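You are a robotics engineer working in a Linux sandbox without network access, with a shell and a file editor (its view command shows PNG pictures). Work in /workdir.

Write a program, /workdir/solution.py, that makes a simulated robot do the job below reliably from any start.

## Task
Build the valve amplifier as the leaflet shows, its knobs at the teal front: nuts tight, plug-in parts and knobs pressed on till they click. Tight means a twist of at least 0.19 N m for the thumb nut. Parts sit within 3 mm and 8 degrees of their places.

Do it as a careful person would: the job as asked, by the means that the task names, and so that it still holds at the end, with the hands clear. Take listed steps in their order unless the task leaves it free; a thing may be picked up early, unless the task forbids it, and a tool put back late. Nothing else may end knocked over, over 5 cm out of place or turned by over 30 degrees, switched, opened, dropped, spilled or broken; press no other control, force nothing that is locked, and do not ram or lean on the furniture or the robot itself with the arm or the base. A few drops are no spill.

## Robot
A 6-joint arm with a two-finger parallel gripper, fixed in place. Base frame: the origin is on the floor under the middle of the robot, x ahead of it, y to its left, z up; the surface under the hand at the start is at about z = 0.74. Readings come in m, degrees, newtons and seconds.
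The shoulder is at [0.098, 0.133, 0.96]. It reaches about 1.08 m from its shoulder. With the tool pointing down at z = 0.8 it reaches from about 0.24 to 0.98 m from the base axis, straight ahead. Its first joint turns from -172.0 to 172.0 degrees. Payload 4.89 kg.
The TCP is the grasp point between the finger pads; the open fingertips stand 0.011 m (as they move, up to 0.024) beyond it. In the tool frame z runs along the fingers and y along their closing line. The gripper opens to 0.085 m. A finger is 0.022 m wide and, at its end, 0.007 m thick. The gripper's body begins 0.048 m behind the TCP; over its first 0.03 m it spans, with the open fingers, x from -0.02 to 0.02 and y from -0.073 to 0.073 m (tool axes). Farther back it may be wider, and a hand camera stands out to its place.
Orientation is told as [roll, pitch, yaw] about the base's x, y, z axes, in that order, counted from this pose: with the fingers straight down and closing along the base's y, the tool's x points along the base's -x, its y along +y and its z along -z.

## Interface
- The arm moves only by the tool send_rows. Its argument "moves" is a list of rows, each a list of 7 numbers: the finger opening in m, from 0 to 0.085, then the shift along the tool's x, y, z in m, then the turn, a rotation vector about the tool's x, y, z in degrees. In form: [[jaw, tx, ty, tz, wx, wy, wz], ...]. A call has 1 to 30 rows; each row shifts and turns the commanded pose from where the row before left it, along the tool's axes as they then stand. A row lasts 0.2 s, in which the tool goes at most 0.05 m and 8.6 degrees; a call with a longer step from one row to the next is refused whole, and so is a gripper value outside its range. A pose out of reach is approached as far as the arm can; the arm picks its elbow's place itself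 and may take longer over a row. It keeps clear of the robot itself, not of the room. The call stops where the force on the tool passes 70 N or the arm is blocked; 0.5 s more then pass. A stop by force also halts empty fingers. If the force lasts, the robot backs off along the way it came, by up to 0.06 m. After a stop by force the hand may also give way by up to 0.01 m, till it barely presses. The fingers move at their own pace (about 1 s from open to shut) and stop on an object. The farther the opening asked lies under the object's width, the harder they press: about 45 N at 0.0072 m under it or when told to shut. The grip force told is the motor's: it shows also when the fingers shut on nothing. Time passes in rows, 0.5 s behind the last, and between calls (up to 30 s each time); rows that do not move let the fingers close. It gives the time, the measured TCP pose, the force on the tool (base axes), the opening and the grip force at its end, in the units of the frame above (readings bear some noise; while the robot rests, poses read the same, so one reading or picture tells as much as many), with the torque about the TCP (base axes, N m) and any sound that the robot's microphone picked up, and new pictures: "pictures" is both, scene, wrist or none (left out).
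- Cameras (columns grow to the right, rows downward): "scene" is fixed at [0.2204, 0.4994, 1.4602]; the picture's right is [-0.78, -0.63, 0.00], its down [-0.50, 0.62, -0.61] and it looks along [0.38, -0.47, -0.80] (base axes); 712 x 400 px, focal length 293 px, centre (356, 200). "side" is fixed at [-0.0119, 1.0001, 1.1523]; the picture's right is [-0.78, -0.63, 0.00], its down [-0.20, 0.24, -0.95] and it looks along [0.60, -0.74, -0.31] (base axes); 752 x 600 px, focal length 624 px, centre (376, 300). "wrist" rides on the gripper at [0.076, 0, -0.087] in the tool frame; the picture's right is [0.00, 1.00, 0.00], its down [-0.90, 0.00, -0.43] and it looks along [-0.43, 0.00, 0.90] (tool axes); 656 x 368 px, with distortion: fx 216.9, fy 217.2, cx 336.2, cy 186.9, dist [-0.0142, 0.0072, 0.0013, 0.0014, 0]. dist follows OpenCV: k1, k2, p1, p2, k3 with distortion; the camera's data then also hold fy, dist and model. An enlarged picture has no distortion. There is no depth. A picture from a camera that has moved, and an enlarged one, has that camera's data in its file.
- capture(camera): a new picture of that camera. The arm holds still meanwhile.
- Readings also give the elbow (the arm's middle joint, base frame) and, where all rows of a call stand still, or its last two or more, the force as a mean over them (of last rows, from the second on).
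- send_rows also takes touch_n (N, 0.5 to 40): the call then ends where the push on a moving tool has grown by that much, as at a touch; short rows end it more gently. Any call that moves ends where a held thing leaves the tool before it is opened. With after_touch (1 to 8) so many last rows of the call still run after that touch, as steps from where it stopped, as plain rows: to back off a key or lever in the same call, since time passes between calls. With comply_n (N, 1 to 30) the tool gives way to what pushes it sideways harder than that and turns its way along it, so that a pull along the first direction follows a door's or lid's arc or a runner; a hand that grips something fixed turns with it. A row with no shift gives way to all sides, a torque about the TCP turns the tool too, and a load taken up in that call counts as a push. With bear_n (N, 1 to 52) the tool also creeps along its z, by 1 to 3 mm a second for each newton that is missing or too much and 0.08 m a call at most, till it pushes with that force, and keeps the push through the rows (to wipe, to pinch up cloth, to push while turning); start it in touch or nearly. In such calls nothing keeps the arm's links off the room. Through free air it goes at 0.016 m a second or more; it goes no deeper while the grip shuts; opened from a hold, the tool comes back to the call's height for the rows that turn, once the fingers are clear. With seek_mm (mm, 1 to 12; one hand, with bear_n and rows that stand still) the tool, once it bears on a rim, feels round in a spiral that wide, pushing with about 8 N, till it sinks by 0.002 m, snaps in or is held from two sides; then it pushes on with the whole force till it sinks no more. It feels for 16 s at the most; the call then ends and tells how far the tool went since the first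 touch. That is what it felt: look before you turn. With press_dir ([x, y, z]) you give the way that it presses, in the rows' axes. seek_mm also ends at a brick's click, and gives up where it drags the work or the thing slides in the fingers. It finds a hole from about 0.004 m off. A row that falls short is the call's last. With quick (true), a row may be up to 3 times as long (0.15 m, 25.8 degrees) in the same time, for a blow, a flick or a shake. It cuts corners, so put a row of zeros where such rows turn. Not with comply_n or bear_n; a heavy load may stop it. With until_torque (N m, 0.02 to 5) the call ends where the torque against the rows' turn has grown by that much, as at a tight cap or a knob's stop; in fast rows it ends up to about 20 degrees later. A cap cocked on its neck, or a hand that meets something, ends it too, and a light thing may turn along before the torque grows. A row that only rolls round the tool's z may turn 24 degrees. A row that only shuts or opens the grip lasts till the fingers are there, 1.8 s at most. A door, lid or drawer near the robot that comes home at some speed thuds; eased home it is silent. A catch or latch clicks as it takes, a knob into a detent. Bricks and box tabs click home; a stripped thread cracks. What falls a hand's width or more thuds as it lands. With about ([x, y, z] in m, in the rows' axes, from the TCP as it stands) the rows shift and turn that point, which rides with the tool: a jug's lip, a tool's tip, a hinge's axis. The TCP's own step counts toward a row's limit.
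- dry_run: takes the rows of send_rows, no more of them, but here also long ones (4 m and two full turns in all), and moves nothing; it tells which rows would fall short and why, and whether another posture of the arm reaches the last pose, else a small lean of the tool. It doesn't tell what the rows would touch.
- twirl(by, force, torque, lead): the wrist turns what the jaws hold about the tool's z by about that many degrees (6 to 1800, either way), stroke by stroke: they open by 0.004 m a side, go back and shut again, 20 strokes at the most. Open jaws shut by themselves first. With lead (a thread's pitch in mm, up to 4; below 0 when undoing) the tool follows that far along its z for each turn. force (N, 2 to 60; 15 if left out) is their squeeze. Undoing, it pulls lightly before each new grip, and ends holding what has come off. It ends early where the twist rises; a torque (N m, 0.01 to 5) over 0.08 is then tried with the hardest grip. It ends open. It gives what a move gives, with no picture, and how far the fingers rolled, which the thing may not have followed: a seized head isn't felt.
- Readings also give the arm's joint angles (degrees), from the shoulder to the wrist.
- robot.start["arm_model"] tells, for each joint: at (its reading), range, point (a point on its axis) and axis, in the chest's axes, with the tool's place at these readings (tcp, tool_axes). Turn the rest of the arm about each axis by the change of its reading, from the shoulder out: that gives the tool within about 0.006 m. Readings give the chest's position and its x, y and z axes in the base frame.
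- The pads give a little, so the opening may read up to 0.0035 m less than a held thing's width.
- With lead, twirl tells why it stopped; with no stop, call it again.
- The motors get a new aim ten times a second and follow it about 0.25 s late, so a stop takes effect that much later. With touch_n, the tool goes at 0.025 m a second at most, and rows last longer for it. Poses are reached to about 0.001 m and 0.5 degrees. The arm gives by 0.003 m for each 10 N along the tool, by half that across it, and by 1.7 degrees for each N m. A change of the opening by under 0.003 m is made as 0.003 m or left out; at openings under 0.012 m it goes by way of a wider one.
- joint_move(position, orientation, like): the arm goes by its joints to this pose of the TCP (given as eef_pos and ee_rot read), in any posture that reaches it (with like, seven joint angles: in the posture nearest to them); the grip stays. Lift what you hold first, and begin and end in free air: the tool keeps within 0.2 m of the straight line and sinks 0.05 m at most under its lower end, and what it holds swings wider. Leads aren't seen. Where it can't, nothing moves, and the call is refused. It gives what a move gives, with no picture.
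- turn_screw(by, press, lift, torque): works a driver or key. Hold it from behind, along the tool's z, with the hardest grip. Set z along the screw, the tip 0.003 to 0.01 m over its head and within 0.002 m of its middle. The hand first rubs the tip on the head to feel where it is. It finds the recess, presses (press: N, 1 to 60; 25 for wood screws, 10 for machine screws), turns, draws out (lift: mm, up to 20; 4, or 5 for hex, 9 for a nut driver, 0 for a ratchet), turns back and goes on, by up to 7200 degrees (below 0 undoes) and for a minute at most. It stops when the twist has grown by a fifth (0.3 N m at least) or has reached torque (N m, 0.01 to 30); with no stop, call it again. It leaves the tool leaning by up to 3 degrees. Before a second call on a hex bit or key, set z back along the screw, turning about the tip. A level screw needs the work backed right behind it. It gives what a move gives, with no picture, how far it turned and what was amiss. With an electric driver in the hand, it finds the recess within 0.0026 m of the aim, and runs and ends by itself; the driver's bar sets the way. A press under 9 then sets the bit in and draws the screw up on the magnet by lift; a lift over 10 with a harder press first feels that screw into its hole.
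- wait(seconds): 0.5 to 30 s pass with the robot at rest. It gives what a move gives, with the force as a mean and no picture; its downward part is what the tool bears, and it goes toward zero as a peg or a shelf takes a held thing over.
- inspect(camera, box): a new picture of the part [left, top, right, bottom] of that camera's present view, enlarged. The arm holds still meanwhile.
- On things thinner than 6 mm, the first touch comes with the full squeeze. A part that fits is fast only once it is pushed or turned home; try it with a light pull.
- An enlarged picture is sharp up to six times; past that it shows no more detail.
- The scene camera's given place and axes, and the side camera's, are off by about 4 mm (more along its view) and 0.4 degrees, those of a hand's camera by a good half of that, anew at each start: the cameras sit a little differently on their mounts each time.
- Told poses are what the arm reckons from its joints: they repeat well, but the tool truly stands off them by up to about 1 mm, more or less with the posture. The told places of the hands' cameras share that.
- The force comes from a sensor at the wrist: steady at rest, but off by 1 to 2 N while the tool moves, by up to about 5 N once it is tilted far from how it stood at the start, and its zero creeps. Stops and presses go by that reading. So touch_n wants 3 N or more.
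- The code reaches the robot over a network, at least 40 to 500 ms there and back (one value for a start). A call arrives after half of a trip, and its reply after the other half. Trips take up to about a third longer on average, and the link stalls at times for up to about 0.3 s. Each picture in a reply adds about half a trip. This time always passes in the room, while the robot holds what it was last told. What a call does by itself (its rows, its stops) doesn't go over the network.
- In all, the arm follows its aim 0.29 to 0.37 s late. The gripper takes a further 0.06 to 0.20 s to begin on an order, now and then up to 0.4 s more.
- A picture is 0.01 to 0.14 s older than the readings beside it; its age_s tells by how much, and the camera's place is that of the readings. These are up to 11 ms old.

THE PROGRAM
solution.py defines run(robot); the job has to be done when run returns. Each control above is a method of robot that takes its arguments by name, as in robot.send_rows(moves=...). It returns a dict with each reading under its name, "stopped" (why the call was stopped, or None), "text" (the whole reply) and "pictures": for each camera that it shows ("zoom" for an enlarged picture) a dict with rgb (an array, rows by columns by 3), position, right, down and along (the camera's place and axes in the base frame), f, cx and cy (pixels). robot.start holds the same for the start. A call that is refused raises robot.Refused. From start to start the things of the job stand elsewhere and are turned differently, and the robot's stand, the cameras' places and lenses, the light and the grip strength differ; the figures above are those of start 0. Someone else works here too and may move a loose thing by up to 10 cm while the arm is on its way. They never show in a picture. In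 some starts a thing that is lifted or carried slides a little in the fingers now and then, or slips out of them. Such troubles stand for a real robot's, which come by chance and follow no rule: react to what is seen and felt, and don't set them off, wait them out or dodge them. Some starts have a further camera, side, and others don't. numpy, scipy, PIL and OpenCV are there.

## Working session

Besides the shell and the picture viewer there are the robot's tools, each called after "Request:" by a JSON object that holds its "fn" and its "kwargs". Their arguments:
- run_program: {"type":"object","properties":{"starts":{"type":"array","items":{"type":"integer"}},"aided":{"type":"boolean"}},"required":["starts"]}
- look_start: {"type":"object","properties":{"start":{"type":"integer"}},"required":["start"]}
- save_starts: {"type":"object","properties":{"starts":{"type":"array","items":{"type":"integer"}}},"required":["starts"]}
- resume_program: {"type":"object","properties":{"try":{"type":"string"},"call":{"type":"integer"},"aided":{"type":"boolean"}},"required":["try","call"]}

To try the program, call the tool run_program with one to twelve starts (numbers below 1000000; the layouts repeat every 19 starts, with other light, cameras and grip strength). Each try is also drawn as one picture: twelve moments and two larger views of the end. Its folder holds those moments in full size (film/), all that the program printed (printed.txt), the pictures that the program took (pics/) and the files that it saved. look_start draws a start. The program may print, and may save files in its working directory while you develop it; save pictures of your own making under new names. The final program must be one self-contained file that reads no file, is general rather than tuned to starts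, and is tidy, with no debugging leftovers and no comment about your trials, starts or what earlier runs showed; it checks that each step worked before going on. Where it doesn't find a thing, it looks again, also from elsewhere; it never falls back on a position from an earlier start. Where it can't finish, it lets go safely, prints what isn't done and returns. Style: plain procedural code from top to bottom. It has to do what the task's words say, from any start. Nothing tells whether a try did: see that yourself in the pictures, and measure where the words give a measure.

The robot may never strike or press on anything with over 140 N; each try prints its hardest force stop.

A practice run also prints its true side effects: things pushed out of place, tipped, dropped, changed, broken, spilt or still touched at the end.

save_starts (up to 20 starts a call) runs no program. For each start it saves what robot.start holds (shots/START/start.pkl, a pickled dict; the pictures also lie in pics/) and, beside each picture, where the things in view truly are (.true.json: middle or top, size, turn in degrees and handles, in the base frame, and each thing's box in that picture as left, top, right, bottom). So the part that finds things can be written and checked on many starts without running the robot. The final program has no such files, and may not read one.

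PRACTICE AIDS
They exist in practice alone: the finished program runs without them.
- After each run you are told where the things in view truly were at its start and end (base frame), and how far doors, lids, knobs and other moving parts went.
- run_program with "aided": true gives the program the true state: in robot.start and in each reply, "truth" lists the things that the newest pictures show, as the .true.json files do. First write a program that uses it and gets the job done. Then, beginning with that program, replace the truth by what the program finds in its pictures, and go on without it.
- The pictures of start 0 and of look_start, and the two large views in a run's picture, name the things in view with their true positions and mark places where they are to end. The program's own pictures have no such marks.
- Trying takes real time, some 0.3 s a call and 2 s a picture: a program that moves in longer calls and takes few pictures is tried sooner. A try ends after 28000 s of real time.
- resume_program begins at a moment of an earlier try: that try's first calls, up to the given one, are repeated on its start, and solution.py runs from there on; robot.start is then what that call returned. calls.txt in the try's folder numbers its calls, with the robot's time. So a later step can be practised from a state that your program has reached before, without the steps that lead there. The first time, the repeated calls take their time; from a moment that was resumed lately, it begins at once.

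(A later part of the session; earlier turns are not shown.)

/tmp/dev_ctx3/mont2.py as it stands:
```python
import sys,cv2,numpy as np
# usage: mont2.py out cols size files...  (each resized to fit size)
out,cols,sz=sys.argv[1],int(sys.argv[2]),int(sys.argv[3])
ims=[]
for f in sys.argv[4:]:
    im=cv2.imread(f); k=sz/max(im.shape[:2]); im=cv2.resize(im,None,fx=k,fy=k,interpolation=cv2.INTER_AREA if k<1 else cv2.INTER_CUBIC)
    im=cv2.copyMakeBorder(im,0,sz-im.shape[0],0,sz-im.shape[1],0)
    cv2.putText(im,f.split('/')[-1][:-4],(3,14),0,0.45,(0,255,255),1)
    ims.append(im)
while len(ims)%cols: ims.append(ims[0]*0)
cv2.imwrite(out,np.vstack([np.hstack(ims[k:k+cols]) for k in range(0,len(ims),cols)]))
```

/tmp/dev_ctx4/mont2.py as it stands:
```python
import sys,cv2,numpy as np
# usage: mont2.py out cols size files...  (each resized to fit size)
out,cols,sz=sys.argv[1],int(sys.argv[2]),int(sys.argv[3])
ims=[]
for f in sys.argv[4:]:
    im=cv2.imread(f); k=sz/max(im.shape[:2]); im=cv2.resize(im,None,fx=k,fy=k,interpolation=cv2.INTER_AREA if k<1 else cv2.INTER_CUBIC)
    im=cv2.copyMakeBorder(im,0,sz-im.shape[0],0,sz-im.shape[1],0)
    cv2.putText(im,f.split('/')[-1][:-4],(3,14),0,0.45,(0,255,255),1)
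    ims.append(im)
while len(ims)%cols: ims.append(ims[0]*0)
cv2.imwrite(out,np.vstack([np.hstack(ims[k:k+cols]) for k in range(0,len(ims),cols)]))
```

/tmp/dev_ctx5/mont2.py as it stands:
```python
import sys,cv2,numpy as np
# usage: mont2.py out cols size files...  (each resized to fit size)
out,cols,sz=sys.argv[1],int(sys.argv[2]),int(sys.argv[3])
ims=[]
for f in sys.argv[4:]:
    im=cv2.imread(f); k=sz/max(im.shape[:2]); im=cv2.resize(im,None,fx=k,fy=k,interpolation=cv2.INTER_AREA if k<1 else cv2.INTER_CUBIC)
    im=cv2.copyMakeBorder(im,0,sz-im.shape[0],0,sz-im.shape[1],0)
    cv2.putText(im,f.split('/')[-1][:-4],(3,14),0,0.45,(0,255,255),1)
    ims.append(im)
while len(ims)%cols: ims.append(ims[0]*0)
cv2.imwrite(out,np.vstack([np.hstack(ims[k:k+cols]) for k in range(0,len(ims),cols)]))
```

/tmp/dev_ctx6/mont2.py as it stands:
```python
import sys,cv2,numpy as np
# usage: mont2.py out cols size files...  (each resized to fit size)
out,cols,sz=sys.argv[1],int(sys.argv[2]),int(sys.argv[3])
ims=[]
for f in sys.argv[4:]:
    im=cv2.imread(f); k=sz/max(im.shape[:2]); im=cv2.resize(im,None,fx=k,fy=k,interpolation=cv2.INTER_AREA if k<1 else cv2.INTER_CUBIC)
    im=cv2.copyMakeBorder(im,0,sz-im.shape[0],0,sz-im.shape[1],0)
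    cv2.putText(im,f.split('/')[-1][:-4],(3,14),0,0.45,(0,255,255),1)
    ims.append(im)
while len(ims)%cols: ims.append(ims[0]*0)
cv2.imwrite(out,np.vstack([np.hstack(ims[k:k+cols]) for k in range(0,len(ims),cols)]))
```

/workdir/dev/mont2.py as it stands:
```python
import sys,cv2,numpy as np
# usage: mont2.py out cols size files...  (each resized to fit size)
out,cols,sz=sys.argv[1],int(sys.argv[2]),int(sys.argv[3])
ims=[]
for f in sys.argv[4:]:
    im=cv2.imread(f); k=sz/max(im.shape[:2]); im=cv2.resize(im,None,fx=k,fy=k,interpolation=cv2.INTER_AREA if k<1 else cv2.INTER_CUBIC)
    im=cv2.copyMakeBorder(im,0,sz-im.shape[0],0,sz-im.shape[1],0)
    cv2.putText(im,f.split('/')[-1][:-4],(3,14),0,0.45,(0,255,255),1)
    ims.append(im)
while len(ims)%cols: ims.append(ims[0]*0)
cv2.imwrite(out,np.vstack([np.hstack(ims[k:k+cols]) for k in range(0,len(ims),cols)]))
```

Request:
{"fn": "run_program", "kwargs": {"starts": [100,101,102,103,104,105,106,107,108,109,110,111]}}

```text
start 100: the program ran to its end; ended at 1860 s after 654 calls; force stops 0; side effects: none; picture: runs/033_start100/film.png
truly, at the start (base frame, m): amplifier chassis middle [0.454, 0.322, 0.776], turned -92.0 degrees; amplifier board middle [0.673, 0.509, 0.78], turned -94.0 degrees; top plate middle [0.735, 0.304, 0.764], turned -90.0 degrees; spacer sleeve middle [0.605, 0.342, 0.757], turned 89.0 degrees; spacer sleeve middle [0.539, -0.002, 0.757], turned -166.0 degrees; spacer sleeve middle [0.556, 0.275, 0.757], turned 136.0 degrees; spacer sleeve middle [0.632, 0.118, 0.757], turned -133.0 degrees; transformer middle [0.657, 0.653, 0.754], turned 112.0 degrees; speaker relay middle [0.446, 0.634, 0.75], turned -59.0 degrees; finned regulator middle [0.442, 0.57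, 0.748], turned 38.0 degrees; can capacitor middle [0.606, 0.233, 0.751], turned 157.0 degrees; can capacitor middle [0.57, 0.422, 0.751], turned 36.0 degrees; radio valve middle [0.776, 0.127, 0.779], turned -124.0 degrees; radio valve middle [0.746, 0.082, 0.779], turned -124.0 degrees; control knob middle [0.557, 0.535, 0.748], turned -89.0 degrees; control knob middle [0.447, 0.471, 0.748], turned -123.0 degrees
truly, at the end (base frame, m): amplifier chassis middle [0.454, 0.323, 0.776], turned -91.0 degrees; amplifier board middle [0.457, 0.324, 0.789], turned -91.0 degrees; top plate middle [0.456, 0.323, 0.809], turned -91.0 degrees; spacer sleeve middle [0.406, 0.243, 0.782], turned 97.0 degrees; spacer sleeve middle [0.503, 0.241, 0.782], turned -10.0 degrees; spacer sleeve middle [0.41, 0.405, 0.782], turned -105.0 degrees; spacer sleeve middle [0.506, 0.402, 0.782], turned -111.0 degrees; transformer middle [0.494, 0.323, 0.779], turned -91.0 degrees; speaker relay middle [0.449, 0.389, 0.778], turned -91.0 degrees; finned regulator middle [0.446, 0.259, 0.78], turned 89.0 degrees; can capacitor middle [0.491, 0.373, 0.78], turned -136.0 degrees; can capacitor middle [0.489, 0.273, 0.78], turned -106.0 degrees; radio valve middle [0.455, 0.299, 0.802], turned -91.0 degrees; radio valve middle [0.456, 0.349, 0.802], turned -136.0 degrees; control knob middle [0.418, 0.324, 0.812], turned -31.0 degrees; control knob middle [0.419, 0.36, 0.812], turned -157.0 degrees
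board: the board slipped out of the fingers
capacitor: the capacitor is not where it was
relay: the relay slipped out of the fingers
The amplifier is built.

start 101: the program ran to its end; ended at 1852 s after 621 calls; force stops 0; side effects: none; picture: runs/033_start101/film.png
truly, at the start (base frame, m): amplifier chassis middle [0.512, 0.5, 0.776], turned 94.0 degrees; amplifier board middle [0.761, 0.608, 0.78], turned -88.0 degrees; top plate middle [0.762, 0.398, 0.764], turned -89.0 degrees; spacer sleeve middle [0.619, 0.423, 0.757], turned -167.0 degrees; spacer sleeve middle [0.528, 0.158, 0.757], turned 176.0 degrees; spacer sleeve middle [0.611, 0.313, 0.757], turned 53.0 degrees; spacer sleeve middle [0.831, 0.243, 0.757], turned -96.0 degrees; transformer middle [0.393, 0.662, 0.754], turned 4.0 degrees; speaker relay middle [0.709, 0.781, 0.75], turned -169.0 degrees; finned regulator middle [0.481, 0.73, 0.748], turned 144.0 degrees; can capacitor middle [0.597, 0.363, 0.751], turned 156.0 degrees; can capacitor middle [0.615, 0.679, 0.751], turned 45.0 degrees; radio valve middle [0.769, 0.225, 0.779], turned -117.0 degrees; radio valve middle [0.745, 0.177, 0.779], turned -117.0 degrees; control knob middle [0.671, 0.586, 0.748], turned -62.0 degrees; control knob middle [0.644, 0.528, 0.748], turned -63.0 degrees
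truly, at the end (base frame, m): amplifier chassis middle [0.511, 0.499, 0.776], turned 94.0 degrees; amplifier board middle [0.509, 0.498, 0.789], turned 95.0 degrees; top plate middle [0.51, 0.498, 0.809], turned 94.0 degrees; spacer sleeve middle [0.564, 0.421, 0.782], turned 153.0 degrees; spacer sleeve middle [0.468, 0.415, 0.782], turned -152.0 degrees; spacer sleeve middle [0.552, 0.583, 0.782], turned 73.0 degrees; spacer sleeve middle [0.456, 0.575, 0.782], turned -17.0 degrees; transformer middle [0.473, 0.495, 0.779], turned 95.0 degrees; speaker relay middle [0.524, 0.434, 0.778], turned 95.0 degrees; finned regulator middle [0.513, 0.564, 0.78], turned 94.0 degrees; can capacitor middle [0.481, 0.446, 0.78], turned -145.0 degrees; can capacitor middle [0.473, 0.545, 0.78], turned 121.0 degrees; radio valve middle [0.512, 0.473, 0.802], turned -131.0 degrees; radio valve middle [0.508, 0.523, 0.802], turned 4.0 degrees; control knob middle [0.545, 0.537, 0.812], turned -46.0 degrees; control knob middle [0.548, 0.501, 0.812], turned -16.0 degrees
nut: the nut slipped out of the fingers
valve: the valve is not where it was
  return _methods._mean(a, axis=axis, dtype=dtype,
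  ret = ret.dtype.type(ret / rcount)
The amplifier is built.

start 102: the program ran to its end; ended at 1733 s after 577 calls; force stops 0; side effects: none; picture: runs/033_start102/film.png
truly, at the start (base frame, m): amplifier chassis middle [0.416, 0.284, 0.776], turned -93.0 degrees; amplifier board middle [0.7, 0.715, 0.774], turned -93.0 degrees; top plate middle [0.785, 0.304, 0.764], turned -90.0 degrees; spacer sleeve middle [0.57, 0.463, 0.757], turned -8.0 degrees; spacer sleeve middle [0.648, 0.125, 0.757], turned -49.0 degrees; spacer sleeve middle [0.761, 0.045, 0.757], turned 5.0 degrees; spacer sleeve middle [0.857, 0.093, 0.757], turned 9.0 degrees; transformer middle [0.459, 0.533, 0.754], turned 76.0 degrees; speaker relay middle [0.512, 0.627, 0.75], turned -102.0 degrees; finned regulator middle [0.673, 0.485, 0.748], turned 1.0 degrees; can capacitor middle [0.617, 0.414, 0.751], turned 102.0 degrees; can capacitor middle [0.681, 0.39, 0.751], turned 168.0 degrees; radio valve middle [0.739, 0.155, 0.779], turned -101.0 degrees; radio valve middle [0.728, 0.102, 0.779], turned -101.0 degrees; control knob middle [0.53, 0.393, 0.748], turned -67.0 degrees; control knob middle [0.719, 0.44, 0.748], turned -59.0 degrees
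truly, at the end (base frame, m): amplifier chassis middle [0.415, 0.284, 0.776], turned -94.0 degrees; amplifier board middle [0.416, 0.283, 0.789], turned -94.0 degrees; top plate middle [0.416, 0.283, 0.809], turned -94.0 degrees; spacer sleeve middle [0.374, 0.367, 0.782], turned 63.0 degrees; spacer sleeve middle [0.363, 0.206, 0.782], turned -25.0 degrees; spacer sleeve middle [0.469, 0.361, 0.782], turned 122.0 degrees; spacer sleeve middle [0.459, 0.2, 0.782], turned -40.0 degrees; transformer middle [0.453, 0.281, 0.779], turned -94.0 degrees; speaker relay middle [0.411, 0.349, 0.778], turned -94.0 degrees; finned regulator middle [0.403, 0.219, 0.78], turned -94.0 degrees; can capacitor middle [0.452, 0.331, 0.78], turned 30.0 degrees; can capacitor middle [0.446, 0.231, 0.78], turned -177.0 degrees; radio valve middle [0.417, 0.308, 0.802], turned -138.0 degrees; radio valve middle [0.413, 0.259, 0.802], turned 56.0 degrees; control knob middle [0.379, 0.322, 0.812], turned -92.0 degrees; control knob middle [0.375, 0.25, 0.812], turned -32.0 degrees
valve: the valve is not where it was
  return _methods._mean(a, axis=axis, dtype=dtype,
  ret = ret.dtype.type(ret / rcount)
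The amplifier is built.

start 103: the program ran to its end; ended at 1663 s after 563 calls; force stops 0; side effects: none; picture: runs/033_start103/film.png
truly, at the start (base frame, m): amplifier chassis middle [0.556, 0.29, 0.776], turned -90.0 degrees; amplifier board middle [0.722, 0.46, 0.78], turned -85.0 degrees; top plate middle [0.735, 0.254, 0.764], turned -90.0 degrees; spacer sleeve middle [0.649, 0.319, 0.757], turned 2.0 degrees; spacer sleeve middle [0.511, 0.167, 0.757], turned -176.0 degrees; spacer sleeve middle [0.451, 0.364, 0.757], turned -145.0 degrees; spacer sleeve middle [0.458, 0.193, 0.757], turned -23.0 degrees; transformer middle [0.58, 0.532, 0.754], turned -85.0 degrees; speaker relay middle [0.329, 0.439, 0.75], turned -174.0 degrees; finned regulator middle [0.496, 0.62, 0.748], turned -142.0 degrees; can capacitor middle [0.643, 0.616, 0.751], turned 54.0 degrees; can capacitor middle [0.427, 0.421, 0.751], turned -41.0 degrees; radio valve middle [0.692, 0.069, 0.779], turned -95.0 degrees; radio valve middle [0.687, 0.016, 0.779], turned -95.0 degrees; control knob middle [0.607, 0.427, 0.748], turned -88.0 degrees; control knob middle [0.552, 0.468, 0.748], turned -69.0 degrees
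truly, at the end (base frame, m): amplifier chassis middle [0.554, 0.288, 0.776], turned -91.0 degrees; amplifier board middle [0.556, 0.288, 0.789], turned -91.0 degrees; top plate middle [0.555, 0.288, 0.809], turned -91.0 degrees; spacer sleeve middle [0.506, 0.207, 0.782], turned 32.0 degrees; spacer sleeve middle [0.604, 0.368, 0.782], turned 123.0 degrees; spacer sleeve middle [0.509, 0.37, 0.782], turned 154.0 degrees; spacer sleeve middle [0.602, 0.207, 0.782], turned -68.0 degrees; transformer middle [0.593, 0.288, 0.779], turned -91.0 degrees; speaker relay middle [0.548, 0.353, 0.778], turned -91.0 degrees; finned regulator middle [0.546, 0.223, 0.78], turned 89.0 degrees; can capacitor middle [0.588, 0.238, 0.78], turned -17.0 degrees; can capacitor middle [0.589, 0.338, 0.78], turned -150.0 degrees; radio valve middle [0.555, 0.313, 0.802], turned -136.0 degrees; radio valve middle [0.554, 0.263, 0.802], turned -62.0 degrees; control knob middle [0.517, 0.325, 0.812], turned -128.0 degrees; control knob middle [0.516, 0.253, 0.812], turned -53.0 degrees
nut: the fingers did not close on the nut
The amplifier is built.

start 104: the program ran to its end; ended at 1756 s after 600 calls; force stops 0; side effects: none; picture: runs/033_start104/film.png
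truly, at the start (base frame, m): amplifier chassis middle [0.624, 0.385, 0.776], turned -77.0 degrees; amplifier board middle [0.835, 0.572, 0.78], turned -90.0 degrees; top plate middle [0.835, 0.354, 0.764], turned -90.0 degrees; spacer sleeve middle [0.485, 0.347, 0.757], turned -25.0 degrees; spacer sleeve middle [0.737, 0.352, 0.757], turned -60.0 degrees; spacer sleeve middle [0.745, 0.404, 0.757], turned 25.0 degrees; spacer sleeve middle [0.741, 0.147, 0.757], turned 178.0 degrees; transformer middle [0.704, 0.682, 0.754], turned 69.0 degrees; speaker relay middle [0.471, 0.425, 0.75], turned 143.0 degrees; finned regulator middle [0.794, 0.714, 0.748], turned -1.0 degrees; can capacitor middle [0.494, 0.52, 0.751], turned 59.0 degrees; can capacitor middle [0.497, 0.654, 0.751], turned -48.0 degrees; radio valve middle [0.798, 0.224, 0.779], turned -89.0 degrees; radio valve middle [0.799, 0.17, 0.779], turned -89.0 degrees; control knob middle [0.674, 0.604, 0.748], turned -111.0 degrees; control knob middle [0.748, 0.523, 0.748], turned -82.0 degrees
truly, at the end (base frame, m): amplifier chassis middle [0.624, 0.384, 0.776], turned -77.0 degrees; amplifier board middle [0.625, 0.384, 0.789], turned -77.0 degrees; top plate middle [0.624, 0.384, 0.809], turned -77.0 degrees; spacer sleeve middle [0.596, 0.295, 0.782], turned -27.0 degrees; spacer sleeve middle [0.654, 0.474, 0.782], turned -19.0 degrees; spacer sleeve middle [0.561, 0.453, 0.782], turned 4.0 degrees; spacer sleeve middle [0.689, 0.316, 0.782], turned 140.0 degrees; transformer middle [0.661, 0.392, 0.779], turned -78.0 degrees; speaker relay middle [0.602, 0.445, 0.778], turned -77.0 degrees; finned regulator middle [0.63, 0.319, 0.78], turned -77.0 degrees; can capacitor middle [0.646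, 0.44, 0.78], turned 46.0 degrees; can capacitor middle [0.668, 0.342, 0.78], turned 163.0 degrees; radio valve middle [0.618, 0.408, 0.802], turned -123.0 degrees; radio valve middle [0.629, 0.359, 0.802], turned -63.0 degrees; control knob middle [0.594, 0.34, 0.812], turned -84.0 degrees; control knob middle [0.579, 0.411, 0.812], turned -70.0 degrees
transformer: the transformer slipped out of the fingers
The amplifier is built.

start 105: the program ran to its end; ended at 1778 s after 664 calls; force stops 0; side effects: none; picture: runs/033_start105/film.png
truly, at the start (base frame, m): amplifier chassis middle [0.482, -0.646, 0.776], turned 176.0 degrees; amplifier board middle [0.678, -0.828, 0.78], turned 180.0 degrees; top plate middle [0.454, -0.835, 0.764], turned 180.0 degrees; spacer sleeve middle [0.291, -0.67, 0.757], turned -114.0 degrees; spacer sleeve middle [0.436, -0.742, 0.757], turned -58.0 degrees; spacer sleeve middle [0.242, -0.542, 0.757], turned 76.0 degrees; spacer sleeve middle [0.23, -0.608, 0.757], turned 93.0 degrees; transformer middle [0.625, -0.559, 0.754], turned -36.0 degrees; speaker relay middle [0.626, -0.485, 0.75], turned 108.0 degrees; finned regulator middle [0.505, -0.5, 0.748], turned -157.0 degrees; can capacitor middle [0.624, -0.709, 0.751], turned -69.0 degrees; can capacitor middle [0.731, -0.655, 0.751], turned 161.0 degrees; radio valve middle [0.244, -0.788, 0.779], turned 170.0 degrees; radio valve middle [0.191, -0.779, 0.779], turned 170.0 degrees; control knob middle [0.681, -0.552, 0.748], turned -148.0 degrees; control knob middle [0.623, -0.657, 0.748], turned 173.0 degrees
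truly, at the end (base frame, m): amplifier chassis middle [0.481, -0.646, 0.776], turned 176.0 degrees; amplifier board middle [0.48, -0.646, 0.789], turned 176.0 degrees; top plate middle [0.48, -0.647, 0.809], turned 176.0 degrees; spacer sleeve middle [0.404, -0.593, 0.782], turned -103.0 degrees; spacer sleeve middle [0.565, -0.604, 0.782], turned -92.0 degrees; spacer sleeve middle [0.558, -0.7, 0.782], turned 104.0 degrees; spacer sleeve middle [0.397, -0.69, 0.782], turned 134.0 degrees; transformer middle [0.478, -0.683, 0.779], turned 176.0 degrees; speaker relay middle [0.546, -0.642, 0.778], turned 176.0 degrees; finned regulator middle [0.416, -0.633, 0.78], turned -4.0 degrees; can capacitor middle [0.528, -0.683, 0.78], turned 108.0 degrees; can capacitor middle [0.428, -0.676, 0.78], turned 73.0 degrees; radio valve middle [0.505, -0.647, 0.802], turned 131.0 degrees; radio valve middle [0.455, -0.644, 0.802], turned 132.0 degrees; control knob middle [0.519, -0.61, 0.812], turned -179.0 degrees; control knob middle [0.447, -0.605, 0.812], turned -106.0 degrees
knob: the knob slipped out of the fingers
knob: the knob slipped out of the fingers
The amplifier is built.

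start 106: the program ran to its end; ended at 1935 s after 624 calls; force stops 0; side effects: none; picture: runs/033_start106/film.png
truly, at the start (base frame, m): amplifier chassis middle [0.402, 0.52, 0.776], turned -49.0 degrees; amplifier board middle [0.385, 0.788, 0.78], turned 133.0 degrees; top plate middle [0.566, 0.628, 0.764], turned -45.0 degrees; spacer sleeve middle [0.811, 0.556, 0.757], turned 77.0 degrees; spacer sleeve middle [0.673, 0.472, 0.757], turned 30.0 degrees; spacer sleeve middle [0.297, 0.474, 0.757], turned 65.0 degrees; spacer sleeve middle [0.704, 0.449, 0.757], turned 98.0 degrees; transformer middle [0.16, 0.583, 0.754], turned 166.0 degrees; speaker relay middle [0.287, 0.712, 0.75], turned 47.0 degrees; finned regulator middle [0.221, 0.526, 0.748], turned -91.0 degrees; can capacitor middle [0.148, 0.71, 0.751], turned 97.0 degrees; can capacitor middle [0.344, 0.421, 0.751], turned 75.0 degrees; radio valve middle [0.551, 0.465, 0.779], turned -40.0 degrees; radio valve middle [0.592, 0.43, 0.779], turned -40.0 degrees; control knob middle [0.253, 0.684, 0.748], turned -55.0 degrees; control knob middle [0.297, 0.628, 0.748], turned -79.0 degrees
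truly, at the end (base frame, m): amplifier chassis middle [0.402, 0.52, 0.776], turned -49.0 degrees; amplifier board middle [0.403, 0.52, 0.789], turned -49.0 degrees; top plate middle [0.404, 0.52, 0.809], turned -49.0 degrees; spacer sleeve middle [0.492, 0.491, 0.782], turned 12.0 degrees; spacer sleeve middle [0.42, 0.429, 0.782], turned 135.0 degrees; spacer sleeve middle [0.314, 0.551, 0.782], turned 17.0 degrees; spacer sleeve middle [0.387, 0.613, 0.782], turned 138.0 degrees; transformer middle [0.431, 0.544, 0.779], turned -49.0 degrees; speaker relay middle [0.354, 0.564, 0.778], turned -49.0 degrees; finned regulator middle [0.439, 0.465, 0.78], turned -49.0 degrees; can capacitor middle [0.461, 0.504, 0.78], turned -135.0 degrees; can capacitor middle [0.396, 0.58, 0.78], turned -76.0 degrees; radio valve middle [0.386, 0.538, 0.802], turned 40.0 degrees; radio valve middle [0.419, 0.501, 0.802], turned -35.0 degrees; control knob middle [0.397, 0.467, 0.812], turned -26.0 degrees; control knob middle [0.35, 0.522, 0.812], turned -122.0 degrees
regulator: the regulator is not where it was
The amplifier is built.

start 107: the program ran to its end; ended at 1827 s after 615 calls; force stops 0; side effects: none; picture: runs/033_start107/film.png
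truly, at the start (base frame, m): amplifier chassis middle [0.556, 0.39, 0.776], turned -90.0 degrees; amplifier board middle [0.735, 0.572, 0.78], turned -90.0 degrees; top plate middle [0.723, 0.348, 0.764], turned -98.0 degrees; spacer sleeve middle [0.351, 0.388, 0.757], turned -61.0 degrees; spacer sleeve middle [0.556, 0.112, 0.757], turned 72.0 degrees; spacer sleeve middle [0.424, 0.353, 0.757], turned 74.0 degrees; spacer sleeve middle [0.413, 0.23, 0.757], turned 174.0 degrees; transformer middle [0.43, 0.446, 0.754], turned 9.0 degrees; speaker relay middle [0.527, 0.624, 0.75], turned -142.0 degrees; finned regulator middle [0.641, 0.724, 0.748], turned 108.0 degrees; can capacitor middle [0.413, 0.525, 0.751], turned -14.0 degrees; can capacitor middle [0.454, 0.306, 0.751], turned -85.0 degrees; radio valve middle [0.739, 0.141, 0.779], turned -121.0 degrees; radio valve middle [0.711, 0.095, 0.779], turned -121.0 degrees; control knob middle [0.465, 0.517, 0.748], turned -65.0 degrees; control knob middle [0.609, 0.521, 0.748], turned -90.0 degrees
truly, at the end (base frame, m): amplifier chassis middle [0.556, 0.39, 0.776], turned -90.0 degrees; amplifier board middle [0.557, 0.391, 0.789], turned -90.0 degrees; top plate middle [0.557, 0.391, 0.809], turned -90.0 degrees; spacer sleeve middle [0.509, 0.309, 0.782], turned -89.0 degrees; spacer sleeve middle [0.605, 0.309, 0.782], turned 28.0 degrees; spacer sleeve middle [0.51, 0.471, 0.782], turned 145.0 degrees; spacer sleeve middle [0.605, 0.471, 0.782], turned -170.0 degrees; transformer middle [0.594, 0.391, 0.779], turned -90.0 degrees; speaker relay middle [0.548, 0.456, 0.778], turned -91.0 degrees; finned regulator middle [0.547, 0.326, 0.78], turned 90.0 degrees; can capacitor middle [0.589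, 0.341, 0.78], turned 141.0 degrees; can capacitor middle [0.59, 0.441, 0.78], turned -133.0 degrees; radio valve middle [0.556, 0.416, 0.802], turned -136.0 degrees; radio valve middle [0.555, 0.366, 0.802], turned -105.0 degrees; control knob middle [0.518, 0.391, 0.812], turned -67.0 degrees; control knob middle [0.518, 0.427, 0.812], turned -118.0 degrees
transformer: the fingers did not close on the transformer
valve: the valve is not where it was
The amplifier is built.

start 108: the program ran to its end; ended at 1819 s after 718 calls; force stops 0; side effects: none; picture: runs/033_start108/film.png
truly, at the start (base frame, m): amplifier chassis middle [0.433, -0.598, 0.776], turned -177.0 degrees; amplifier board middle [0.677, -0.785, 0.78], turned 0.0 degrees; top plate middle [0.413, -0.778, 0.764], turned -14.0 degrees; spacer sleeve middle [0.391, -0.427, 0.757], turned 161.0 degrees; spacer sleeve middle [0.269, -0.542, 0.757], turned -29.0 degrees; spacer sleeve middle [0.277, -0.836, 0.757], turned -50.0 degrees; spacer sleeve middle [0.201, -0.844, 0.757], turned 82.0 degrees; transformer middle [0.804, -0.564, 0.754], turned 125.0 degrees; speaker relay middle [0.513, -0.412, 0.75], turned -154.0 degrees; finned regulator middle [0.674, -0.361, 0.748], turned 137.0 degrees; can capacitor middle [0.672, -0.469, 0.751], turned 5.0 degrees; can capacitor middle [0.578, -0.509, 0.751], turned 38.0 degrees; radio valve middle [0.256, -0.771, 0.779], turned -179.0 degrees; radio valve middle [0.202, -0.772, 0.779], turned -179.0 degrees; control knob middle [0.511, -0.471, 0.748], turned 173.0 degrees; control knob middle [0.621, -0.647, 0.748], turned -173.0 degrees
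truly, at the end (base frame, m): amplifier chassis middle [0.432, -0.598, 0.776], turned -177.0 degrees; amplifier board middle [0.432, -0.6, 0.789], turned -177.0 degrees; top plate middle [0.432, -0.6, 0.809], turned -177.0 degrees; spacer sleeve middle [0.511, -0.547, 0.782], turned 86.0 degrees; spacer sleeve middle [0.348, -0.555, 0.782], turned -11.0 degrees; spacer sleeve middle [0.516, -0.644, 0.782], turned -2.0 degrees; spacer sleeve middle [0.353, -0.652, 0.782], turned 40.0 degrees; transformer middle [0.434, -0.637, 0.779], turned -177.0 degrees; speaker relay middle [0.496, -0.588, 0.778], turned -177.0 degrees; finned regulator middle [0.366, -0.594, 0.78], turned -177.0 degrees; can capacitor middle [0.384, -0.636, 0.78], turned 117.0 degrees; can capacitor middle [0.483, -0.631, 0.78], turned -79.0 degrees; radio valve middle [0.457, -0.598, 0.802], turned 138.0 degrees; radio valve middle [0.407, -0.6, 0.802], turned -162.0 degrees; control knob middle [0.466, -0.559, 0.812], turned 159.0 degrees; control knob middle [0.43, -0.561, 0.812], turned -134.0 degrees
capacitor: the capacitor is not where it was
capacitor: the capacitor slipped out of the fingers
nut: the nut slipped out of the fingers
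nut: the nut slipped out of the fingers
The amplifier is built.

start 109: the program ran to its end; ended at 1751 s after 602 calls; force stops 0; side effects: none; picture: runs/033_start109/film.png
truly, at the start (base frame, m): amplifier chassis middle [0.569, -0.491, 0.776], turned -163.0 degrees; amplifier board middle [0.75, -0.724, 0.776], turned 17.0 degrees; top plate middle [0.493, -0.785, 0.764], turned 179.0 degrees; spacer sleeve middle [0.491, -0.615, 0.757], turned -12.0 degrees; spacer sleeve middle [0.3, -0.638, 0.757], turned -106.0 degrees; spacer sleeve middle [0.25, -0.482, 0.757], turned 8.0 degrees; spacer sleeve middle [0.351, -0.767, 0.757], turned 82.0 degrees; transformer middle [0.515, -0.685, 0.754], turned 7.0 degrees; speaker relay middle [0.551, -0.617, 0.75], turned 105.0 degrees; finned regulator middle [0.851, -0.585, 0.748], turned -173.0 degrees; can capacitor middle [0.773, -0.525, 0.751], turned -14.0 degrees; can capacitor middle [0.745, -0.38, 0.751], turned 170.0 degrees; radio valve middle [0.293, -0.781, 0.779], turned 146.0 degrees; radio valve middle [0.248, -0.751, 0.779], turned 146.0 degrees; control knob middle [0.6, -0.661, 0.748], turned 153.0 degrees; control knob middle [0.654, -0.606, 0.748], turned -179.0 degrees
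truly, at the end (base frame, m): amplifier chassis middle [0.569, -0.49, 0.776], turned -163.0 degrees; amplifier board middle [0.57, -0.49, 0.789], turned -163.0 degrees; top plate middle [0.57, -0.491, 0.809], turned -163.0 degrees; spacer sleeve middle [0.633, -0.421, 0.782], turned -37.0 degrees; spacer sleeve middle [0.661, -0.513, 0.782], turned -75.0 degrees; spacer sleeve middle [0.479, -0.469, 0.782], turned 39.0 degrees; spacer sleeve middle [0.507, -0.561, 0.782], turned -21.0 degrees; transformer middle [0.581, -0.525, 0.779], turned -163.0 degrees; speaker relay middle [0.63, -0.462, 0.778], turned -163.0 degrees; finned regulator middle [0.505, -0.5, 0.78], turned 17.0 degrees; can capacitor middle [0.532, -0.536, 0.78], turned -87.0 degrees; can capacitor middle [0.628, -0.507, 0.78], turned 134.0 degrees; radio valve middle [0.594, -0.482, 0.802], turned 152.0 degrees; radio valve middle [0.546, -0.496, 0.802], turned -178.0 degrees; control knob middle [0.524, -0.463, 0.812], turned -177.0 degrees; control knob middle [0.593, -0.442, 0.812], turned -164.0 degrees
knob: the knob slipped out of the fingers
The amplifier is built.

start 110: the program ran to its end; ended at 1771 s after 582 calls; force stops 0; side effects: none; picture: runs/033_start110/film.png
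truly, at the start (base frame, m): amplifier chassis middle [0.572, 0.444, 0.776], turned -86.0 degrees; amplifier board middle [0.785, 0.655, 0.78], turned -89.0 degrees; top plate middle [0.787, 0.386, 0.764], turned -90.0 degrees; spacer sleeve middle [0.433, 0.483, 0.757], turned 76.0 degrees; spacer sleeve middle [0.58, 0.203, 0.757], turned -88.0 degrees; spacer sleeve middle [0.488, 0.226, 0.757], turned -105.0 degrees; spacer sleeve middle [0.462, 0.322, 0.757], turned 158.0 degrees; transformer middle [0.448, 0.764, 0.754], turned -100.0 degrees; speaker relay middle [0.679, 0.658, 0.75], turned 127.0 degrees; finned regulator middle [0.689, 0.529, 0.748], turned 138.0 degrees; can capacitor middle [0.413, 0.404, 0.751], turned -150.0 degrees; can capacitor middle [0.682, 0.443, 0.751], turned -17.0 degrees; radio valve middle [0.704, 0.251, 0.779], turned -72.0 degrees; radio valve middle [0.721, 0.2, 0.779], turned -72.0 degrees; control knob middle [0.622, 0.674, 0.748], turned -69.0 degrees; control knob middle [0.598, 0.596, 0.748], turned -115.0 degrees
truly, at the end (base frame, m): amplifier chassis middle [0.572, 0.444, 0.776], turned -86.0 degrees; amplifier board middle [0.573, 0.444, 0.789], turned -86.0 degrees; top plate middle [0.573, 0.444, 0.809], turned -86.0 degrees; spacer sleeve middle [0.52, 0.522, 0.782], turned 3.0 degrees; spacer sleeve middle [0.627, 0.367, 0.782], turned -137.0 degrees; spacer sleeve middle [0.615, 0.528, 0.782], turned -97.0 degrees; spacer sleeve middle [0.532, 0.36, 0.782], turned 146.0 degrees; transformer middle [0.61, 0.446, 0.779], turned -86.0 degrees; speaker relay middle [0.56, 0.508, 0.778], turned -87.0 degrees; finned regulator middle [0.569, 0.378, 0.78], turned 94.0 degrees; can capacitor middle [0.61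, 0.396, 0.78], turned 166.0 degrees; can capacitor middle [0.603, 0.496, 0.78], turned 19.0 degrees; radio valve middle [0.571, 0.469, 0.802], turned -131.0 degrees; radio valve middle [0.574, 0.419, 0.802], turned -56.0 degrees; control knob middle [0.537, 0.405, 0.812], turned -53.0 degrees; control knob middle [0.532, 0.477, 0.812], turned -138.0 degrees
The amplifier is built.

start 111: the program ran to its end; ended at 1823 s after 633 calls; force stops 0; side effects: none; picture: runs/033_start111/film.png
truly, at the start (base frame, m): amplifier chassis middle [0.395, 0.415, 0.776], turned -111.0 degrees; amplifier board middle [0.697, 0.567, 0.78], turned -88.0 degrees; top plate middle [0.695, 0.335, 0.764], turned -87.0 degrees; spacer sleeve middle [0.616, 0.117, 0.757], turned 96.0 degrees; spacer sleeve middle [0.365, 0.107, 0.757], turned 161.0 degrees; spacer sleeve middle [0.515, 0.371, 0.757], turned -23.0 degrees; spacer sleeve middle [0.516, 0.049, 0.757], turned -106.0 degrees; transformer middle [0.461, 0.646, 0.754], turned -14.0 degrees; speaker relay middle [0.595, 0.461, 0.75], turned 163.0 degrees; finned regulator middle [0.537, 0.644, 0.748], turned -72.0 degrees; can capacitor middle [0.648, 0.721, 0.751], turned -68.0 degrees; can capacitor middle [0.368, 0.725, 0.751], turned -124.0 degrees; radio valve middle [0.734, 0.151, 0.779], turned -94.0 degrees; radio valve middle [0.729, 0.097, 0.779], turned -94.0 degrees; control knob middle [0.596, 0.571, 0.748], turned -95.0 degrees; control knob middle [0.545, 0.456, 0.748], turned -97.0 degrees
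truly, at the end (base frame, m): amplifier chassis middle [0.395, 0.415, 0.776], turned -112.0 degrees; amplifier board middle [0.397, 0.413, 0.789], turned -112.0 degrees; top plate middle [0.397, 0.413, 0.809], turned -111.0 degrees; spacer sleeve middle [0.412, 0.321, 0.782], turned 149.0 degrees; spacer sleeve middle [0.322, 0.357, 0.782], turned -176.0 degrees; spacer sleeve middle [0.381, 0.507, 0.782], turned 31.0 degrees; spacer sleeve middle [0.471, 0.472, 0.782], turned -145.0 degrees; transformer middle [0.432, 0.399, 0.779], turned -111.0 degrees; speaker relay middle [0.413, 0.477, 0.778], turned -112.0 degrees; finned regulator middle [0.365, 0.356, 0.78], turned 68.0 degrees; can capacitor middle [0.41, 0.354, 0.78], turned 113.0 degrees; can capacitor middle [0.446, 0.447, 0.78], turned 62.0 degrees; radio valve middle [0.406, 0.437, 0.802], turned -156.0 degrees; radio valve middle [0.387, 0.39, 0.802], turned -82.0 degrees; control knob middle [0.348, 0.394, 0.812], turned -96.0 degrees; control knob middle [0.374, 0.461, 0.812], turned 23.0 degrees
capacitor: the place on the table is taken
capacitor: the capacitor cannot be gripped where it lies
The amplifier is built.
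```

```bash
cd /workdir; for s in 101 102 107; do echo == $s; grep -n "valve\|holder" runs/033_start$s/log.txt | cut -c1-170 | head -14; done; echo == 103; grep -n -B6 -A8 "did not close" runs/033_start103/log.txt | cut -c1-170;  echo == 107; grep -n -B6 -A5 "did not close" runs/033_start107/log.txt | cut -c1-170; echo == 111; grep -n -B8 -A22 "is taken" runs/033_start111/log.txt | cut -c1-170
```

```text
== 101
5:    56 c27 found holder 1.10 <754.7 201.4 740.0|0.0 -0.0 62.6>
6:    56 c27 in holder [0.59 0.61]
7:    56 c27 found valve 1.61 <767.1 225.4 745.0|0.0 -0.0 62.6>
8:    56 c27 found valve 1.59 <742.2 177.4 745.0|0.0 -0.0 62.6>
267:  1653 c515 plan valve True <0.0 0.0 64.2|23.5 178.5 0.0> <512.3 473.4 765.8|-0.0 -0.0 49.2>
268:  1658 c517 confirm valve 0.73 1 [2.25 -0.24 0.0000] [-0.0000 -0.0000 1.00]
269:  1665 c520 shut valve 21.20 22.00 36.90 [0.10 -0.20 0.60]
272:  1673 c526 grip valve 0.66 0.64 [0.25 0.0189 -0.16] [0.0032 0.32 -0.0001]
277:  1689 c533 DONE valve
278:  1689 c533 plan valve True <0.0 0.0 64.2|68.9 166.3 0.0> <508.9 522.9 765.8|-0.0 0.0 94.2>
279:  1693 c535 confirm valve 0.43 1 [0.84 -0.28 0.0000] [-0.0000 0.0000 1.00]
280:  1693 c535 trouble the valve is not where it was
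281:  1706 c544 found holder 1.25 <757.1 200.6 740.8|0.0 0.0 62.6>
282:  1706 c544 in holder [0.71 0.39]
== 102
5:    49 c27 found holder 0.94 <733.6 132.2 740.0|-0.0 -0.0 78.2>
6:    49 c27 in holder [0.58 0.59]
7:    49 c27 found valve 1.59 <739.1 158.7 745.0|-0.0 -0.0 78.2>
8:    49 c27 found valve 1.58 <728.0 105.8 745.0|-0.0 -0.0 78.2>
244:  1525 c468 plan valve True <0.0 0.0 64.2|23.5 178.5 0.0> <416.7 308.7 765.4|0.0 0.0 41.5>
245:  1529 c470 confirm valve 0.50 1 [0.18 -0.71 0.0000] [-0.0000 0.0000 1.00]
246:  1535 c473 shut valve 21.30 22.00 31.60 [-0.30 0.60 1.00]
249:  1543 c479 grip valve 0.58 0.46 [0.47 0.18 -0.57] [0.08 1.06 0.0135]
258:  1567 c489 DONE valve
259:  1567 c489 plan valve True <0.0 0.0 64.2|109.6 142.8 0.0> <413.4 258.4 765.4|0.0 -0.0 116.3>
260:  1571 c491 confirm valve 0.41 1 [0.26 -2.32 -0.0000] [-0.0000 0.0000 1.00]
261:  1571 c491 trouble the valve is not where it was
262:  1583 c500 found holder 1.25 <733.1 129.3 740.4|0.0 0.0 78.7>
263:  1583 c500 in holder [0.63 0.31]
== 107
5:    53 c27 found holder 0.99 <723.3 122.4 740.0|0.0 0.0 59.3>
6:    53 c27 in holder [0.66 0.60]
7:    53 c27 found valve 1.66 <709.6 99.2 745.0|0.0 0.0 59.3>
8:    53 c27 found valve 1.60 <737.1 145.7 745.0|0.0 0.0 59.3>
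265:  1619 c505 plan valve True <0.0 0.0 64.2|23.5 178.5 0.0> <555.8 415.8 765.4|0.0 0.0 44.6>
266:  1623 c507 confirm valve 0.42 1 [0.59 -1.29 -0.0000] [0.0000 0.0000 1.00]
267:  1623 c507 trouble the valve is not where it was
268:  1637 c516 found holder 1.27 <724.6 118.6 740.4|0.0 0.0 59.2>
269:  1637 c516 in holder [0.74 0.70]
272:  1637 c516 found valve 1.24 <710.8 95.5 745.4|0.0 0.0 59.2>
273:  1637 c516 found valve 1.05 <738.4 141.8 745.4|0.0 0.0 59.2>
274:  1652 c520 confirm valve 0.66 1 [0.17 -0.11 0.0000] [0.0000 -0.0000 1.00]
275:  1652 c520 plan valve True <0.0 0.0 64.2|23.5 178.5 0.0> <555.8 415.8 765.4|0.0 0.0 44.6>
276:  1655 c522 confirm valve 0.77 1 [0.15 -0.04 0.0000] [0.0000 -0.0000 1.00]
== 103
206-  1045 c377 twirl 101.00 the twist at the wrist rose to the torque asked for <-0.7 0.3 -0.2|0.1 -0.2 49.4> 37.20
207-  1048 c380 nut 0.85 <0.4 -0.8 -0.0|0.6 0.6 0.0>
208-  1052 c382 DONE nut
209-  1052 c382 plan nut True <0.0 0.0 27.6|23.5 -178.5 -0.0> <603.4 367.7 801.5|-0.0 0.0 14.3>
210-  1055 c384 confirm nut 0.88 1 [-0.42 0.52 0.0000] [-0.0000 0.0000 1.00]
211-  1062 c387 shut nut 0.00 24.40 30.10 [-0.40 0.00 0.00]
212:  1063 c388 trouble the fingers did not close on the nut
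213-  1075 c397 on assembly [[0.58 <-1.0 -0.9 12.9|-0.2 -0.1 0.0>] [0.46 <-0.5 0.3 3.1|0.1 -0.5 -0.0>]]
214-  1075 c397 found nut 1.41 <581.4 143.5 740.5|-0.0 -0.0 -0.0>
215-  1084 c401 askew 0.60 0.46 <583.4 141.7 744.0|-33.3 -6.1 56.4>
216-  1084 c401 confirm nut 0.60 1 [-0.34 1.63 0.0000] [0.0000 0.0000 1.00]
217-  1084 c401 plan nut True <0.0 0.0 27.6|142.8 109.6 0.0> <603.4 367.7 801.5|-0.0 0.0 134.3>
218-  1093 c403 confirm nut 0.90 1 [0.53 -0.69 -0.0000] [0.0000 0.0000 1.00]
219-  1099 c406 shut nut 24.00 24.40 41.70 [-0.40 0.60 -0.10]
220-  1099 c407 held 0.92 [-0.15 0.32 0.80] [0.47 -0.43 0.0083]
== 107
77-   336 c149 DONE capacitor
78-   340 c151 confirm transformer 0.71 1 [0.33 -0.73 0.0000] [0.0000 0.0000 1.00]
79-   340 c151 ink 0.20 -46.23 1.62
80-   340 c151 plan transformer True <0.0 0.0 34.7|0.0 180.0 0.0> <593.8 390.4 765.4|0.0 0.0 -90.1>
81-   344 c153 confirm transformer 0.80 1 [0.33 -0.13 0.0000] [0.0000 0.0000 1.00]
82-   351 c156 shut transformer 0.00 30.00 24.70 [-0.50 0.40 -1.00]
83:   352 c157 trouble the fingers did not close on the transformer
84-   365 c166 on assembly [[0.62 <0.4 -3.1 13.7|-2.5 1.4 0.4>] [0.58 <79.2 -56.8 17.6|-64.2 -79.4 77.9>] [0.57 <-0.3 0.4 1.7|-0.1 -0.4 0.4>]]
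85-   365 c166 found transformer 1.28 <403.8 506.7 740.4|-0.0 -0.0 11.6>
86-   375 c170 confirm transformer 0.71 1 [-0.20 0.18 0.0000] [0.0000 -0.0000 1.00]
87-   375 c170 ink 0.21 -49.79 1.39
88-   375 c170 plan transformer True <0.0 0.0 34.7|0.0 180.0 0.0> <593.8 390.4 765.4|0.0 0.0 -90.1>
== 111
67-   272 c127 held 0.75 [0.50 0.55 -0.46] [-0.59 0.08 0.33]
68-   280 c130 lower -0.15 [0.50 0.20 1.20] True
69-   285 c134 confirm capacitor 0.60 1 [-0.11 0.55 0.0000] [-1.00 0.0053 -0.0000]
70-   285 c134 plan capacitor False <-14.1 0.0 28.4|0.0 145.0 0.0> <270.9 543.6 740.1|0.0 0.0 60.0>
71-   294 c136 confirm capacitor 0.73 1 [0.32 -0.71 0.0000] [-1.00 0.0113 -0.0000]
72-   300 c139 shut capacitor 21.70 22.00 43.60 [-1.30 0.50 1.10]
73-   300 c140 held 0.73 [-0.72 0.24 -1.22] [0.32 -0.61 -0.27]
74-   310 c143 lower 13.85 [-0.60 0.20 2.10] True
75:   310 c143 trouble the place on the table is taken
76-   322 c146 lower -0.60 [-0.90 0.60 1.50] True
77-   337 c153 askew 0.36 0.66 <299.3 560.0 750.4|96.5 -45.1 -98.2>
78-   337 c153 confirm capacitor 0.66 1 [13.84 0.18 -0.36] [-1.00 0.0006 0.0177]
79-   337 c153 trouble the capacitor cannot be gripped where it lies
80-   357 c162 on assembly [[0.63 <0.3 -1.5 9.3|-0.1 -0.5 0.1>] [0.63 <1.6 -6.9 0.4|0.5 0.5 111.5>] [0.57 <15.0 -31.2 28.2|100.9 147.5 0.6>]]
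81-   357 c162 askew [[1.18 <299.4 559.4 750.9|-73.7 -67.9 70.8>] [0.71 <413.4 360.1 772.9|20.2 -21.4 -44.4>] [0.46 <361.5 330.7 789.4|-9.4 113.4 90.9>]]
82-   357 c162 found capacitor 1.18 <299.4 559.4 750.9|-73.7 -67.9 70.8>
83-   369 c166 askew 0.57 0.60 <299.3 559.8 750.8|73.9 -64.9 -74.5>
84-   369 c166 confirm capacitor 0.57 1 [-0.22 0.14 0.69] [-1.00 0.0036 0.0032]
85-   369 c166 plan capacitor False <0.0 -17.2 4.2|-69.3 -69.3 -69.3> <315.3 502.7 751.0|-52.4 -90.7 90.7>
86-   381 c168 confirm capacitor 0.79 1 [0.24 -0.0022 0.0000] [-1.00 0.0190 0.0032]
87-   387 c171 shut capacitor 21.70 22.00 43.80 [0.00 0.10 0.00]
88-   387 c172 held 0.67 [-0.49 0.14 1.31] [-0.0077 1.03 -0.17]
89-   394 c175 lower 0.29 [0.40 0.20 0.30] True
90-   404 c181 askew 0.60 0.67 <315.4 502.7 751.7|111.1 35.9 -114.8>
91-   404 c181 confirm capacitor 0.60 1 [-0.13 0.40 0.0000] [-0.87 -0.49 0.0000]
92-   404 c181 plan capacitor False <0.0 -16.2 27.1|-100.8 100.8 41.8> <350.9 607.8 740.1|0.0 0.0 -80.0>
93-   412 c183 confirm capacitor 0.65 1 [-0.30 -0.22 0.0000] [-0.86 -0.50 0.0000]
94-   418 c186 shut capacitor 21.70 22.00 43.50 [-0.80 0.30 1.00]
95-   418 c187 held 0.67 [0.44 0.43 -1.72] [-0.58 -0.57 0.52]
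96-   433 c191 lower 0.39 [-1.10 0.60 1.70] True
97-   443 c197 askew 0.62 0.74 <351.6 608.3 740.6|1.1 0.3 52.4>
```

```bash
cd /workdir; ls runs/033_start101/d169* runs/033_start102/d157* runs/033_start107/d162* runs/033_start102/d152*; ls runs/033_start111/d03[0-4]*; python3 dev/mont2.py /tmp/m.png 4 400 runs/033_start101/d1693*valve* runs/033_start102/d1571*valve* runs/033_start107/d1623*valve* runs/033_start102/d1529*valve* runs/033_start111/d0294* runs/033_start111/d0300* runs/033_start111/d0337*; grep -h "confirm valve" runs/033*/log.txt | awk '{printf "%s ",$5}'; sed -n 140,147p runs/033_start111/calls.txt | cut -c1-250
```

```text
runs/033_start101/d1693_109_valve.jpg
runs/033_start102/d1522_98_nut.jpg
runs/033_start102/d1529_99_valve.jpg
runs/033_start102/d1571_103_valve.jpg
runs/033_start107/d1623_107_valve.jpg
runs/033_start111/d0300_22_hand.jpg
runs/033_start111/d0337_23_capacitor.jpg
0.49 0.48 0.73 0.43 0.68 0.70 0.50 0.41 0.63 0.63 0.51 0.55 0.81 0.85 0.59 0.55 0.50 0.53 0.42 0.66 0.77 0.63 0.71 0.47 0.52 0.79 0.82 0.70 0.74 0.45 0.59 140 299.7 s inspect
141 301.6 s send_rows
142 308.1 s send_rows
143 309.7 s send_rows
144 311.9 s send_rows
145 318.4 s send_rows
146 321.7 s send_rows
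147 323.1 s send_rows
```

View /tmp/m.png

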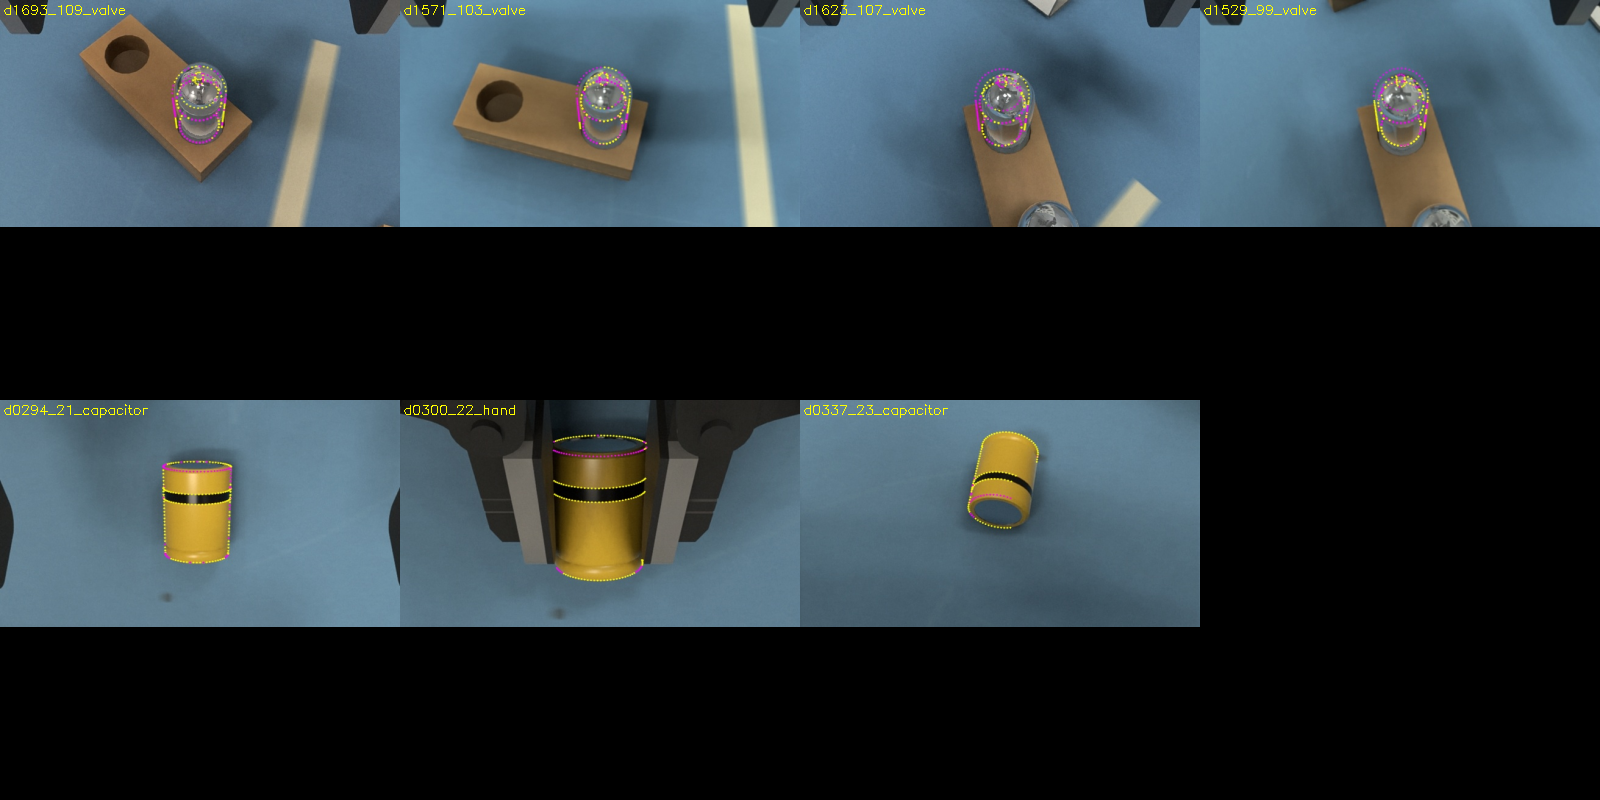

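```bash
cd /workdir; for s in 100 101 102 103 104 105 106 107 108 109 110 111; do d=runs/033_start$s; echo $s $(stat -c %y $(ls -tr $d/d*.jpg | head -1) | cut -c12-19) $(stat -c %y $d/log.txt | cut -c12-19) $(tail -1 $d/log.txt); done; grep -h -A4 "slipped" runs/033*/log.txt | grep "found" | cut -c1-120; du -sh runs; df -h /workdir | tail -1; nproc
```

```text
100 16:22:51 17:14:29 1860 c654 cpu 120.16
101 16:23:22 17:12:15 1852 c621 cpu 96.12
102 16:24:09 17:09:42 1733 c577 cpu 90.06
103 16:22:40 17:09:43 1663 c563 cpu 86.26
104 16:22:53 17:11:45 1756 c600 cpu 87.51
105 16:23:00 17:11:25 1778 c664 cpu 107.54
106 16:23:48 17:13:33 1935 c624 cpu 100.48
107 16:24:06 17:11:50 1827 c615 cpu 105.10
108 16:22:51 17:11:41 1819 c718 cpu 117.50
109 16:22:35 17:10:03 1751 c602 cpu 90.86
110 16:23:16 17:11:51 1771 c582 cpu 88.11
111 16:24:12 17:12:53 1823 c633 cpu 115.75
   141 c61 found board 1.20 <635.9 460.5 760.2|-4.1 1.2 -91.9>
   612 c292 found relay 1.32 <387.6 579.2 750.6|-67.2 70.6 67.2>
  1224 c441 found nut 1.42 <580.8 196.0 740.8|0.0 0.0 -0.0>
   349 c169 found transformer 1.36 <476.5 526.1 740.7|-0.0 -0.0 39.3>
  1526 c535 found knob 1.15 <613.8 -647.5 750.8|-90.2 52.9 90.2>
  1663 c611 found knob 1.03 <420.3 -456.4 750.8|-81.0 60.9 81.0>
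   416 c224 found capacitor 0.89 <563.0 -315.8 769.3|180.0 0.1 -0.0>
  1050 c499 found nut 1.48 <248.5 -499.2 740.8|-0.0 0.0 -0.0>
  1271 c553 found nut 1.46 <247.6 -499.4 740.8|-0.0 0.0 0.0>
  1708 c579 found knob 1.33 <600.9 -659.5 740.8|-0.0 0.0 0.0>
7.6G	runs
/dev/vda        252G  9.1G   73G  12% /
2
```

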